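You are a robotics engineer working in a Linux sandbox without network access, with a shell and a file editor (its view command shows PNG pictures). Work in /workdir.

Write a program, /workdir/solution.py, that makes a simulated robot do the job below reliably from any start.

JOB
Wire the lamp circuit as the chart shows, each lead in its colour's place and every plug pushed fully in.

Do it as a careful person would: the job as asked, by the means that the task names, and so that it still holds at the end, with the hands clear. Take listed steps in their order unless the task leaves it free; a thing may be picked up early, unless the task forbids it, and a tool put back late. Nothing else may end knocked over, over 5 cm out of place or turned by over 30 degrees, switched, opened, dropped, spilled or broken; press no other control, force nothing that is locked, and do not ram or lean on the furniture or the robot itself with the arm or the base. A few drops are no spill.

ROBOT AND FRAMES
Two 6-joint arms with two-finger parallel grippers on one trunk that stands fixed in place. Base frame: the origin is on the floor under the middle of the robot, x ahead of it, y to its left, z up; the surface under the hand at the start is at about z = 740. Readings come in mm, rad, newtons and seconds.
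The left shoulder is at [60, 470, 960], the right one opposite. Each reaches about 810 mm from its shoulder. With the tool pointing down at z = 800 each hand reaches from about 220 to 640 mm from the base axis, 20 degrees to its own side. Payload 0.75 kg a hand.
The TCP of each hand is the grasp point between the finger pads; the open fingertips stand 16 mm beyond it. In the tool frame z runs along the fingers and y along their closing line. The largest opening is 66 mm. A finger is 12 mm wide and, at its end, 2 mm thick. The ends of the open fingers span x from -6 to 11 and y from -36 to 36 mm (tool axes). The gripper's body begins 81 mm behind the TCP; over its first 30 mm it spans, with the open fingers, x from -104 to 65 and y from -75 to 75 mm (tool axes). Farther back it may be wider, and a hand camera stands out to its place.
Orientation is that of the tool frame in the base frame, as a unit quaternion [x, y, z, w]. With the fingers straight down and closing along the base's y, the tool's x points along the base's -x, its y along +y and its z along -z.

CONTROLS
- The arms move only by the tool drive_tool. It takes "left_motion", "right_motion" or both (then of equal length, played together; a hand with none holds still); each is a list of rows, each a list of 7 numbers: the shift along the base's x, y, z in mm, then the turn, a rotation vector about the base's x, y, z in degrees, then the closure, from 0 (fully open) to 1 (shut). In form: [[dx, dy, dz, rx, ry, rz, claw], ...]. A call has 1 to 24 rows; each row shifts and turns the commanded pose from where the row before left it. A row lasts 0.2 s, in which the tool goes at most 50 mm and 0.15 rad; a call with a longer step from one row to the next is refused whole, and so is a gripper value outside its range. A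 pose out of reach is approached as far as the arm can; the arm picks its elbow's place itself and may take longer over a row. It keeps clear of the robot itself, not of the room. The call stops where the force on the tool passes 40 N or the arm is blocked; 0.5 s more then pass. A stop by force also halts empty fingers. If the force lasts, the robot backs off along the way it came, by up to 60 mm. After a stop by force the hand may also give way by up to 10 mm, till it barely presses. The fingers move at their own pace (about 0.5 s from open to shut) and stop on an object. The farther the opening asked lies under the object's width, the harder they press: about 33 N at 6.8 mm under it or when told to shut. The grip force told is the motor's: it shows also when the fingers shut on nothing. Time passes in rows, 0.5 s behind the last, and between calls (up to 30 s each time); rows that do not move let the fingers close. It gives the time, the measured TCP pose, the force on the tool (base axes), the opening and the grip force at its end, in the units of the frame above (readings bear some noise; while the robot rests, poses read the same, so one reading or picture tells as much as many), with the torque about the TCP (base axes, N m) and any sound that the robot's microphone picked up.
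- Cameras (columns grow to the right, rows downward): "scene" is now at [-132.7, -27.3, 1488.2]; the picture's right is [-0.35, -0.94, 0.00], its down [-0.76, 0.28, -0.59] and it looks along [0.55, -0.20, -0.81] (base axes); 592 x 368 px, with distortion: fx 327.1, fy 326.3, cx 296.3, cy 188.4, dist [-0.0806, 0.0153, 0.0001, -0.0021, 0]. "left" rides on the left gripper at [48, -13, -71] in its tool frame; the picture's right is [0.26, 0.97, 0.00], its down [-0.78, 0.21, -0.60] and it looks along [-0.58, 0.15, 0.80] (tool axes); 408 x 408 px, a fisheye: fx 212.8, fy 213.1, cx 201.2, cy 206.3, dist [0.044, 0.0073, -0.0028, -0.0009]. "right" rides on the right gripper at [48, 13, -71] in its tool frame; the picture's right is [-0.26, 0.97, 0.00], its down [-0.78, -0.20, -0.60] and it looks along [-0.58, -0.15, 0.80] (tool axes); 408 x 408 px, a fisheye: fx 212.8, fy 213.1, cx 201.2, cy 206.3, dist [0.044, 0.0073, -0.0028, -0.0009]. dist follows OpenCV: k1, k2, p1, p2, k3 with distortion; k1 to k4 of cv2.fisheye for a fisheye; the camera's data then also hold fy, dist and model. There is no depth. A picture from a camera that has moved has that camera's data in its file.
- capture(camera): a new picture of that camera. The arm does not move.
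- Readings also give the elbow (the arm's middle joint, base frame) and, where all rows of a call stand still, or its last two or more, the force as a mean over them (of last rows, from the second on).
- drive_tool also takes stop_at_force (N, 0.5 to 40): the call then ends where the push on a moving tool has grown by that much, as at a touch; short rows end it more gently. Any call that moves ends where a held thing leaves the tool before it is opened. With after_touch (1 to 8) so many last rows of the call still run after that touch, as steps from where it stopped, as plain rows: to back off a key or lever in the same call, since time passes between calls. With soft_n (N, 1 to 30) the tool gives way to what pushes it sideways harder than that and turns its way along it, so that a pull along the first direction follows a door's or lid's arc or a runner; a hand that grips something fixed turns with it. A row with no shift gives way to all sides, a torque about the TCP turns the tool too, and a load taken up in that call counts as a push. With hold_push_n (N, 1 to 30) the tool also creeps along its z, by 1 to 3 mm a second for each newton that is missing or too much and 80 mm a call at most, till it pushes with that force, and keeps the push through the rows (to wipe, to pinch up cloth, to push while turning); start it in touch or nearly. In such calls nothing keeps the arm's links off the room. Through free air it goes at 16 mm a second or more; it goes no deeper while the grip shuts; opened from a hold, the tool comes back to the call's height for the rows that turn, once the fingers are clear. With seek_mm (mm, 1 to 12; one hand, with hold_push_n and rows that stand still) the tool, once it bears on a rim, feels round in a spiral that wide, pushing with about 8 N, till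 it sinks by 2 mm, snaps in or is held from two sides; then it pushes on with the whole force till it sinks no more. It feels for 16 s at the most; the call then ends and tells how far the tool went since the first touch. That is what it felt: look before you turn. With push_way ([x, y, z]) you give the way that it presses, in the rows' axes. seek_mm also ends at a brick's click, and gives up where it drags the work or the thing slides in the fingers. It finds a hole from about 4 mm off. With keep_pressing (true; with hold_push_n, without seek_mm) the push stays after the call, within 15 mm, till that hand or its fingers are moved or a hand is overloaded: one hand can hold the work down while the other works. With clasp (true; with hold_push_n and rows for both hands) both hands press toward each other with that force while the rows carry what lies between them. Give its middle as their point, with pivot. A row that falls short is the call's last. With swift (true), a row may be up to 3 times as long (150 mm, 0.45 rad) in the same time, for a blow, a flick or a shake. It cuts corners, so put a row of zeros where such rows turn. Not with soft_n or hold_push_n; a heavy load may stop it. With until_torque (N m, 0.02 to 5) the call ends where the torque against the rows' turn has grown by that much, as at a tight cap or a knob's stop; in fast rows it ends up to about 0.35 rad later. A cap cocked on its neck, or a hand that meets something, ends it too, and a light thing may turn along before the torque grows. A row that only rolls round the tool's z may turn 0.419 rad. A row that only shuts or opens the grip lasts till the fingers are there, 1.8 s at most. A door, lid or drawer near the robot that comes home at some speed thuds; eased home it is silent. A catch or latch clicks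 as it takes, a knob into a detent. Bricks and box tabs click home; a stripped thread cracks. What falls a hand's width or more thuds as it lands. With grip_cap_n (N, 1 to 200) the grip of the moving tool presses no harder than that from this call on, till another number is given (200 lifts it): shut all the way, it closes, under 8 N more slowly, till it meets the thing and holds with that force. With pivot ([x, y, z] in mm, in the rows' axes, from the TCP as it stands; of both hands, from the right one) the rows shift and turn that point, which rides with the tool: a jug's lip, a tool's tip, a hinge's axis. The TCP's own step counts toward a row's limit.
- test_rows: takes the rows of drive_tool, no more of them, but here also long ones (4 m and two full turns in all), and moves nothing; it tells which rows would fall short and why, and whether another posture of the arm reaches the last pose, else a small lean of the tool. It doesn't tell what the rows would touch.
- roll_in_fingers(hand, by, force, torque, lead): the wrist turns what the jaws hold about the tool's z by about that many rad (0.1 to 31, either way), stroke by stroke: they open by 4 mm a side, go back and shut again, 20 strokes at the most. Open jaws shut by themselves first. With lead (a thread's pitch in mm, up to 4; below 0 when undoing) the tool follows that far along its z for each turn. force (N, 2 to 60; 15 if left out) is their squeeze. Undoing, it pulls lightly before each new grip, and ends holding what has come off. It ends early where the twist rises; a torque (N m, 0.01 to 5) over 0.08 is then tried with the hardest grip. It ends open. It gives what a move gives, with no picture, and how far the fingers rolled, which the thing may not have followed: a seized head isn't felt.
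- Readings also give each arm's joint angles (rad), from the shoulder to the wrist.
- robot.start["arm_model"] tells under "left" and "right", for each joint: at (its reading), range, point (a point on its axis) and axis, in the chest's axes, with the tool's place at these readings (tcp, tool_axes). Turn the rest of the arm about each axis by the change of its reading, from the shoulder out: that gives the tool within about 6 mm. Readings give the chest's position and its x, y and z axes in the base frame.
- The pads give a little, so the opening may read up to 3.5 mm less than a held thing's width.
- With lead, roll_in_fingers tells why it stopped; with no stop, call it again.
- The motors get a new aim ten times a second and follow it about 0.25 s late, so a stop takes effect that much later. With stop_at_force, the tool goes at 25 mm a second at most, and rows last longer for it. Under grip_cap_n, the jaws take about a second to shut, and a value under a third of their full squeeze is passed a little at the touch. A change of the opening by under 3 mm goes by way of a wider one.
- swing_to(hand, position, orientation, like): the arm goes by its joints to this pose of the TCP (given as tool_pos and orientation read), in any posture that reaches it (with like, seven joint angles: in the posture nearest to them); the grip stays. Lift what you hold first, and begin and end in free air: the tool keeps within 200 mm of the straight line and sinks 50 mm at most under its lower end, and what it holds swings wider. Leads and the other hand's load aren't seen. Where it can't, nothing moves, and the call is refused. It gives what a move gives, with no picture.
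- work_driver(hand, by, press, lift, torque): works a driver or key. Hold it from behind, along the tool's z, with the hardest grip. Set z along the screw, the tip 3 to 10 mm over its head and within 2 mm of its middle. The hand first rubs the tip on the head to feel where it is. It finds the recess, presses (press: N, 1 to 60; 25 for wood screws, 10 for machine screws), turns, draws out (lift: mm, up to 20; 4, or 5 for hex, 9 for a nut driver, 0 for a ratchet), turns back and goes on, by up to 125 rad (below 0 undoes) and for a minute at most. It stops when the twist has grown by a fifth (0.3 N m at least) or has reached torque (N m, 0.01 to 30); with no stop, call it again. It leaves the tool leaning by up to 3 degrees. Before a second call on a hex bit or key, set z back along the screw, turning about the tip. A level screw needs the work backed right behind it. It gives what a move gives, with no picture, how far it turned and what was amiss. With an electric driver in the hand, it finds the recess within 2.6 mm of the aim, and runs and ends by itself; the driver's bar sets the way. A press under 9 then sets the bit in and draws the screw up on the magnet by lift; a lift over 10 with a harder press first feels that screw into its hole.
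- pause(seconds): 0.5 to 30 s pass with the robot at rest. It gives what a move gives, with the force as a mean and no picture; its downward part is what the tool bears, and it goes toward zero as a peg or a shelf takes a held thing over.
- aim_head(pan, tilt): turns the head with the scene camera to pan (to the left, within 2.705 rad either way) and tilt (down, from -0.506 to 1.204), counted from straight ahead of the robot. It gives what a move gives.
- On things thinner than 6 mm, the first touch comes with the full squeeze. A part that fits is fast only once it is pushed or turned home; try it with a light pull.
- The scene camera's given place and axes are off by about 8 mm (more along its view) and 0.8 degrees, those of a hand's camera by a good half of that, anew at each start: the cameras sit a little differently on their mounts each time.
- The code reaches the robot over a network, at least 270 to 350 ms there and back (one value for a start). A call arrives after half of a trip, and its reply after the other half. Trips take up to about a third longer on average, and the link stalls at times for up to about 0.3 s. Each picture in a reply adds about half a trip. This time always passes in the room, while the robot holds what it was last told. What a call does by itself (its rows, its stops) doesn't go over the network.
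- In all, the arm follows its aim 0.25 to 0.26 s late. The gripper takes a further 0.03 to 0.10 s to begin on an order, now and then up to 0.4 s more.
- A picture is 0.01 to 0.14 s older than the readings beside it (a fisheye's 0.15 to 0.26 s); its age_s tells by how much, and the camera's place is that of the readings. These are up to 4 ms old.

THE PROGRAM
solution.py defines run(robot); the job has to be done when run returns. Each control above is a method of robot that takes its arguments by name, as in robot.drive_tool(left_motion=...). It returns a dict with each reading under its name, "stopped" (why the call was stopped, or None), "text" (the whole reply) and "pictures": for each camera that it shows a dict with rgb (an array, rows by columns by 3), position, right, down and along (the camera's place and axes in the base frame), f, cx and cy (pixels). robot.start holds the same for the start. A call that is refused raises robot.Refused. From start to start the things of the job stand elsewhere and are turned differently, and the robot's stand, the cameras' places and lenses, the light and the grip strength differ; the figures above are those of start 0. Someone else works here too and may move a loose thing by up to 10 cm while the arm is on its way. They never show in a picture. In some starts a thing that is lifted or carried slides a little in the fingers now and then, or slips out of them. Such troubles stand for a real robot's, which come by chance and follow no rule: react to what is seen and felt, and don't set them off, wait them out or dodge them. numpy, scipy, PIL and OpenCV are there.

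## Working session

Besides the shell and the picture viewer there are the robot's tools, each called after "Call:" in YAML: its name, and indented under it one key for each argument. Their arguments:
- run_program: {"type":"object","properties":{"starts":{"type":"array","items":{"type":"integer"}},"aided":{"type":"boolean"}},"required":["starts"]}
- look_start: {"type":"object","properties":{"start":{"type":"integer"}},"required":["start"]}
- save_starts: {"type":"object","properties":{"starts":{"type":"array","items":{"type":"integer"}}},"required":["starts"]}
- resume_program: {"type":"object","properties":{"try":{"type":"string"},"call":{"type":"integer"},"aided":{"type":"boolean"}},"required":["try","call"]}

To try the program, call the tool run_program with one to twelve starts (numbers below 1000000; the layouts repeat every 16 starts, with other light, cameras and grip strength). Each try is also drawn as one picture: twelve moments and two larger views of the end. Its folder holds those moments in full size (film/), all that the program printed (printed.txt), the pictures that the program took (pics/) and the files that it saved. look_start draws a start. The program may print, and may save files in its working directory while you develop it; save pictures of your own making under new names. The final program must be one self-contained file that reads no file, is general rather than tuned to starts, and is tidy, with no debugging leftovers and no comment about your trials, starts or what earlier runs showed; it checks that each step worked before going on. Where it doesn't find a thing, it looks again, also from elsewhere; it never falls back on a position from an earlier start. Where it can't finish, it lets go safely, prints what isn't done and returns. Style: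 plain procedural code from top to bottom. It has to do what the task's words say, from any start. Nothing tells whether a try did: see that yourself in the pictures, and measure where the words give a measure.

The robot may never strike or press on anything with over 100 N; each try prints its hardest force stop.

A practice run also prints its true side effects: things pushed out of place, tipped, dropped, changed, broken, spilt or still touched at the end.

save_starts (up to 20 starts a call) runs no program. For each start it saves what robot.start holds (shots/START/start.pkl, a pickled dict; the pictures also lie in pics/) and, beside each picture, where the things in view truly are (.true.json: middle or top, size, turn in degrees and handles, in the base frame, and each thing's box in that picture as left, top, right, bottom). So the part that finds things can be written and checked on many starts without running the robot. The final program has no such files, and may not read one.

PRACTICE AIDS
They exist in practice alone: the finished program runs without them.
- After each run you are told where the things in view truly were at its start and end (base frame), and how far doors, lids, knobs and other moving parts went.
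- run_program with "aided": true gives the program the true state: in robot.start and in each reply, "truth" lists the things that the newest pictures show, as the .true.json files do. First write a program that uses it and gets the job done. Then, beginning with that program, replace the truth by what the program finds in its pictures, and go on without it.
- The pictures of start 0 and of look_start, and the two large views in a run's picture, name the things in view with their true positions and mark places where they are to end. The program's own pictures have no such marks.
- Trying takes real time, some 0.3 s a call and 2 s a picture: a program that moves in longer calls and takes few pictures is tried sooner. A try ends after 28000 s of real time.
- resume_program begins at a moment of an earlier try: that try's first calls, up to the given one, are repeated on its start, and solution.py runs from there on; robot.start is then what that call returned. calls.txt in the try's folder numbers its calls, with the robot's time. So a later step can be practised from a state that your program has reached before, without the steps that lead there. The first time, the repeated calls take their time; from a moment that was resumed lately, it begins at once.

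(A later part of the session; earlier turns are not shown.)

View /workdir/tmp/a.png

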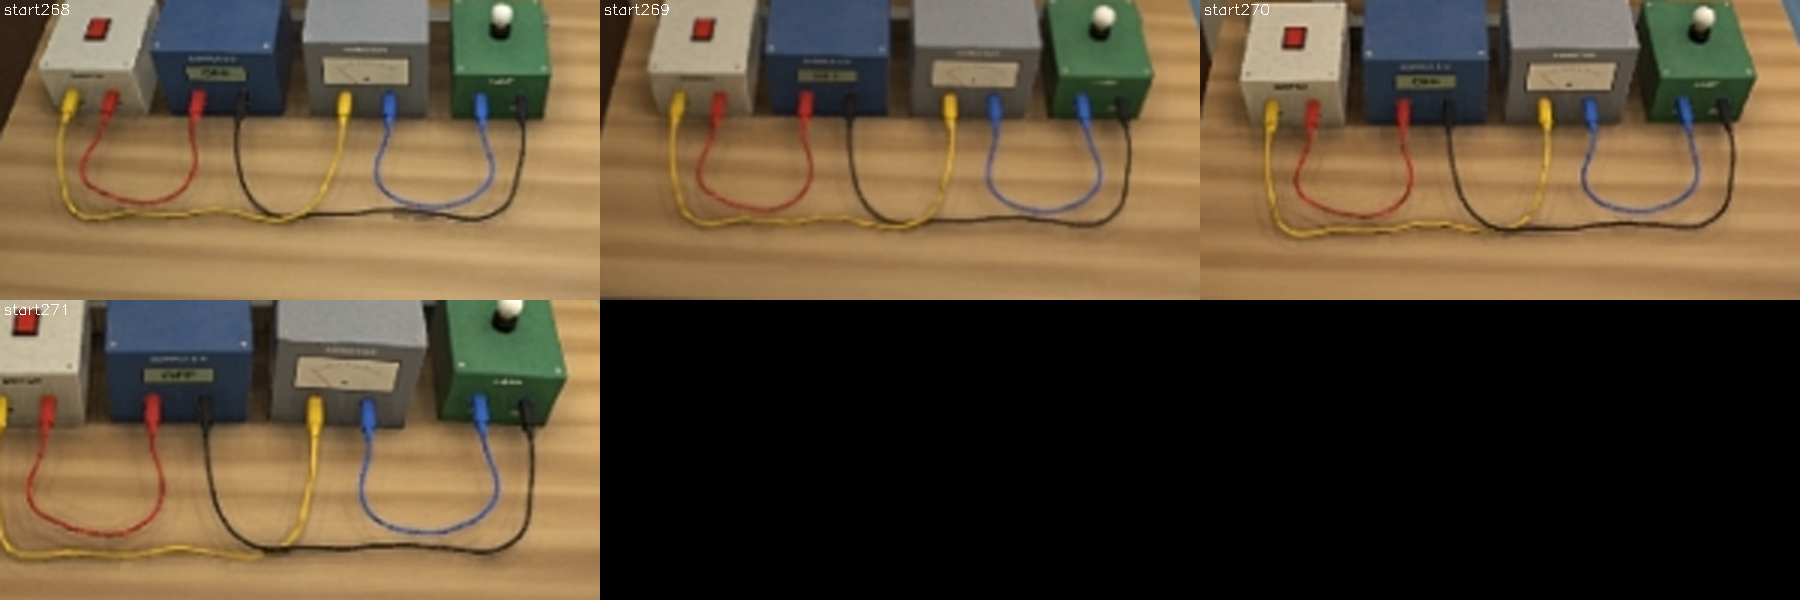

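```bash
cd /workdir && grep -nE "open\(|imwrite|\.save\(|pickle|truth|np\.load|start [0-9]|trial|debug" solution.py; grep -n "^import\|^from" solution.py; grep -n "print(" solution.py; python3 -m py_compile solution.py && echo ok
```

```text
7:from types import SimpleNamespace
9:import cv2
10:import numpy as np
11:from numpy.lib.stride_tricks import sliding_window_view
12:from scipy.ndimage import gaussian_filter1d
13:from scipy.optimize import least_squares
14:from scipy.signal import find_peaks
15:from scipy.spatial.transform import Rotation
1462:        print("The boxes and their chart were not made out.")
1469:            print("The %s hand could not be calibrated." % arm.name)
1495:        print("The robot refused a call: %s" % refusal)
1504:        print("Not done: %s in the %s socket of the %s." % (lack, ("left", "right")[right], BOXES[box].name))
ok
```

```bash
cd /workdir && ls runs/036_start268 && ls runs/036_start268/pics | grep scene | grep png | head -8 && python3 - <<'E'
import glob, cv2, numpy as np
rows=[]
for d in sorted(glob.glob('runs/036_start*')):
    fs=sorted(glob.glob(d+'/pics/*scene*.png'))
    print(d,len(fs))
    ims=[cv2.imread(fs[i]) for i in (1,2,3)]
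    rows.append(np.hstack(ims))
cv2.imwrite('tmp/charts036.png',np.vstack(rows))
E
```

```text
calls.txt
film
film.png
pics
printed.txt
solution.py
000_scene.png
005_scene.png
040_scene.png
084_scene.png
162_scene.png
200_scene.png
238_scene.png
277_scene.png
runs/036_start268 12
runs/036_start269 12
runs/036_start270 13
runs/036_start271 12
```

View /workdir/tmp/charts036.png

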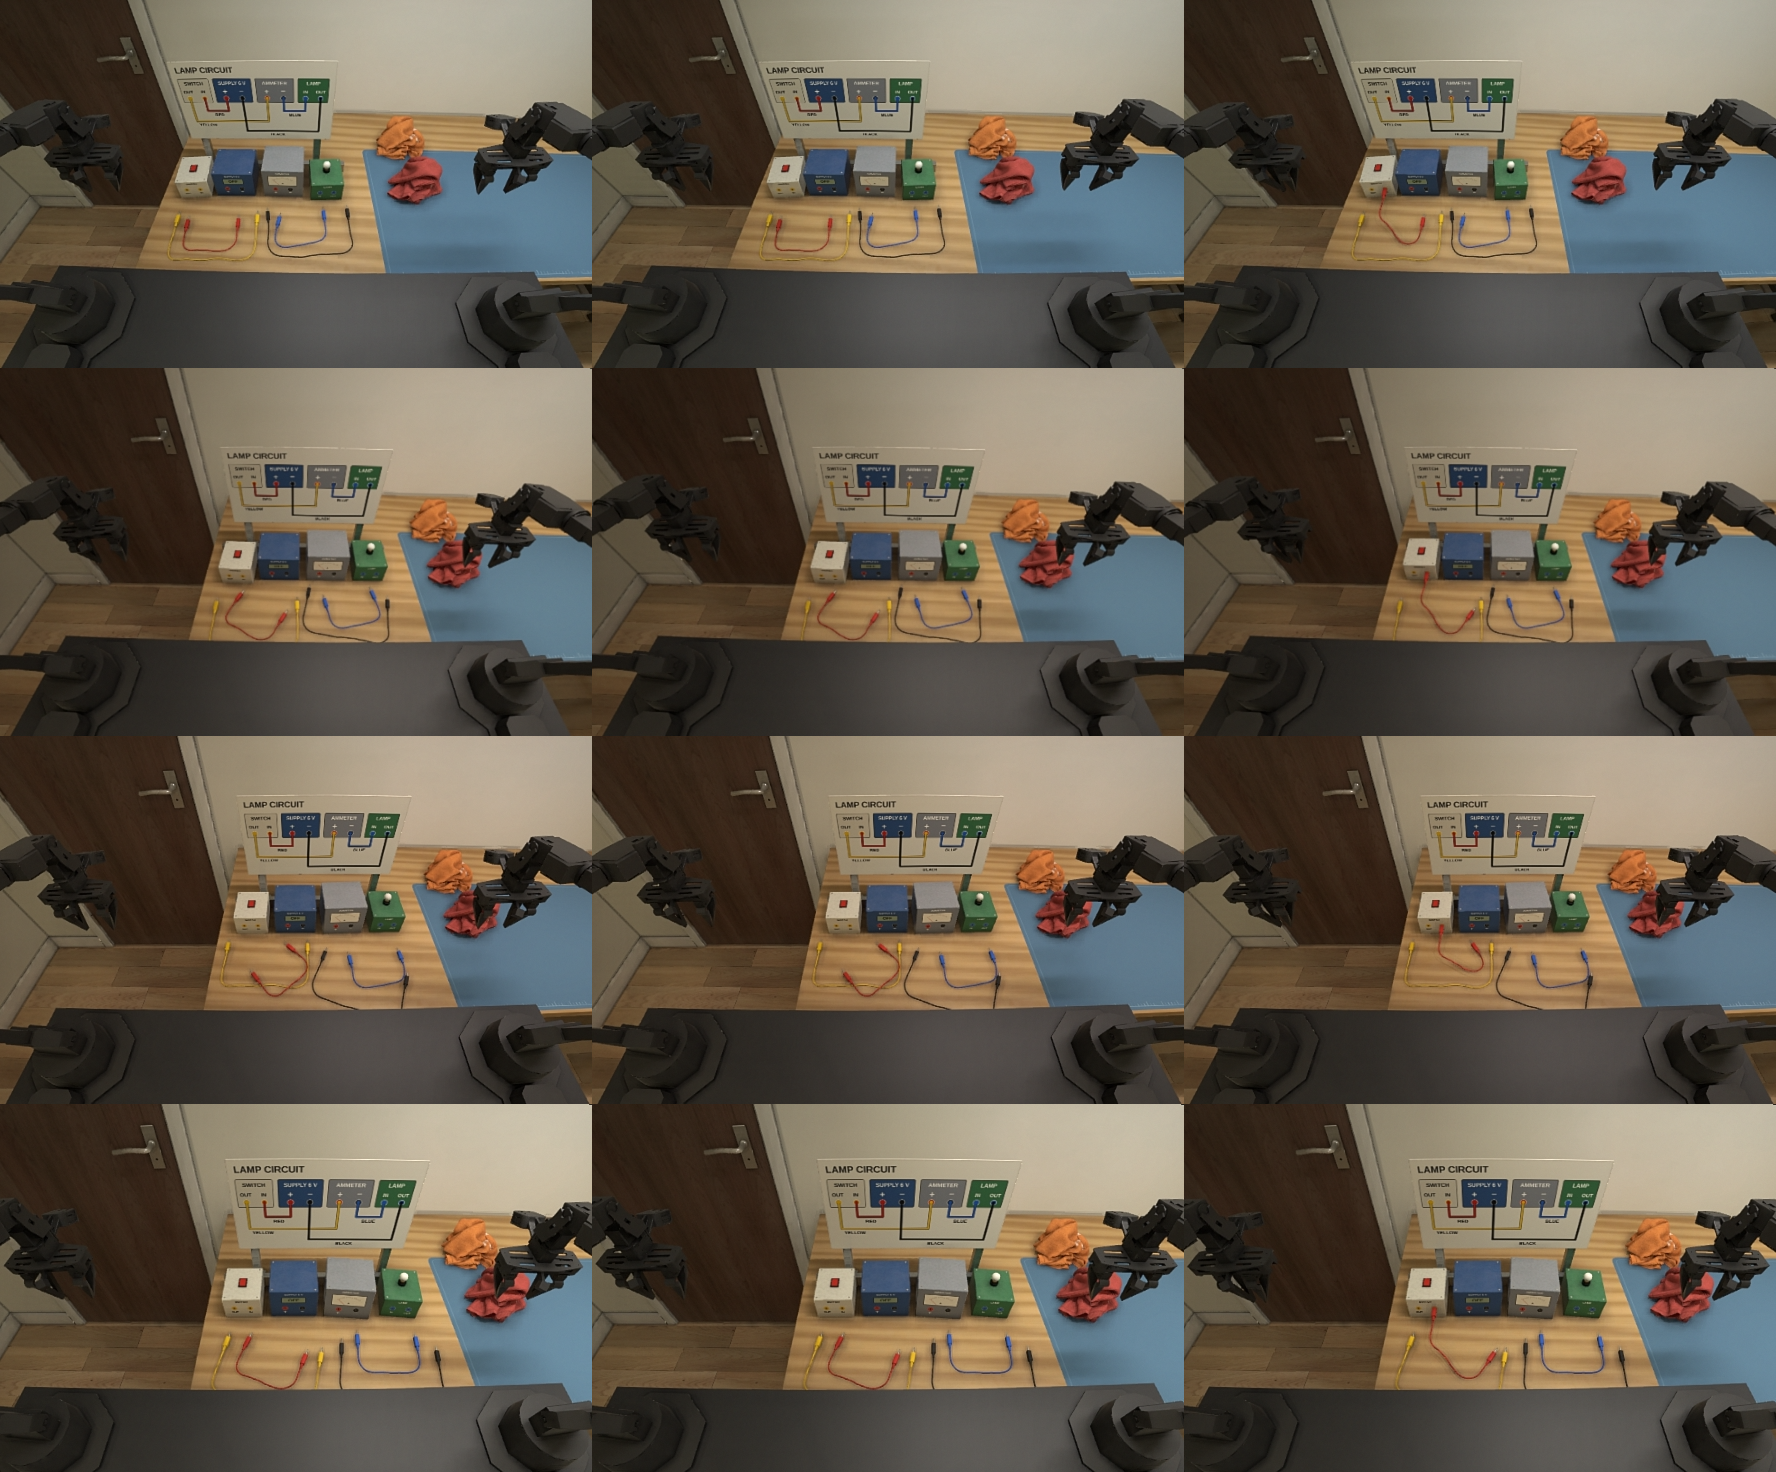

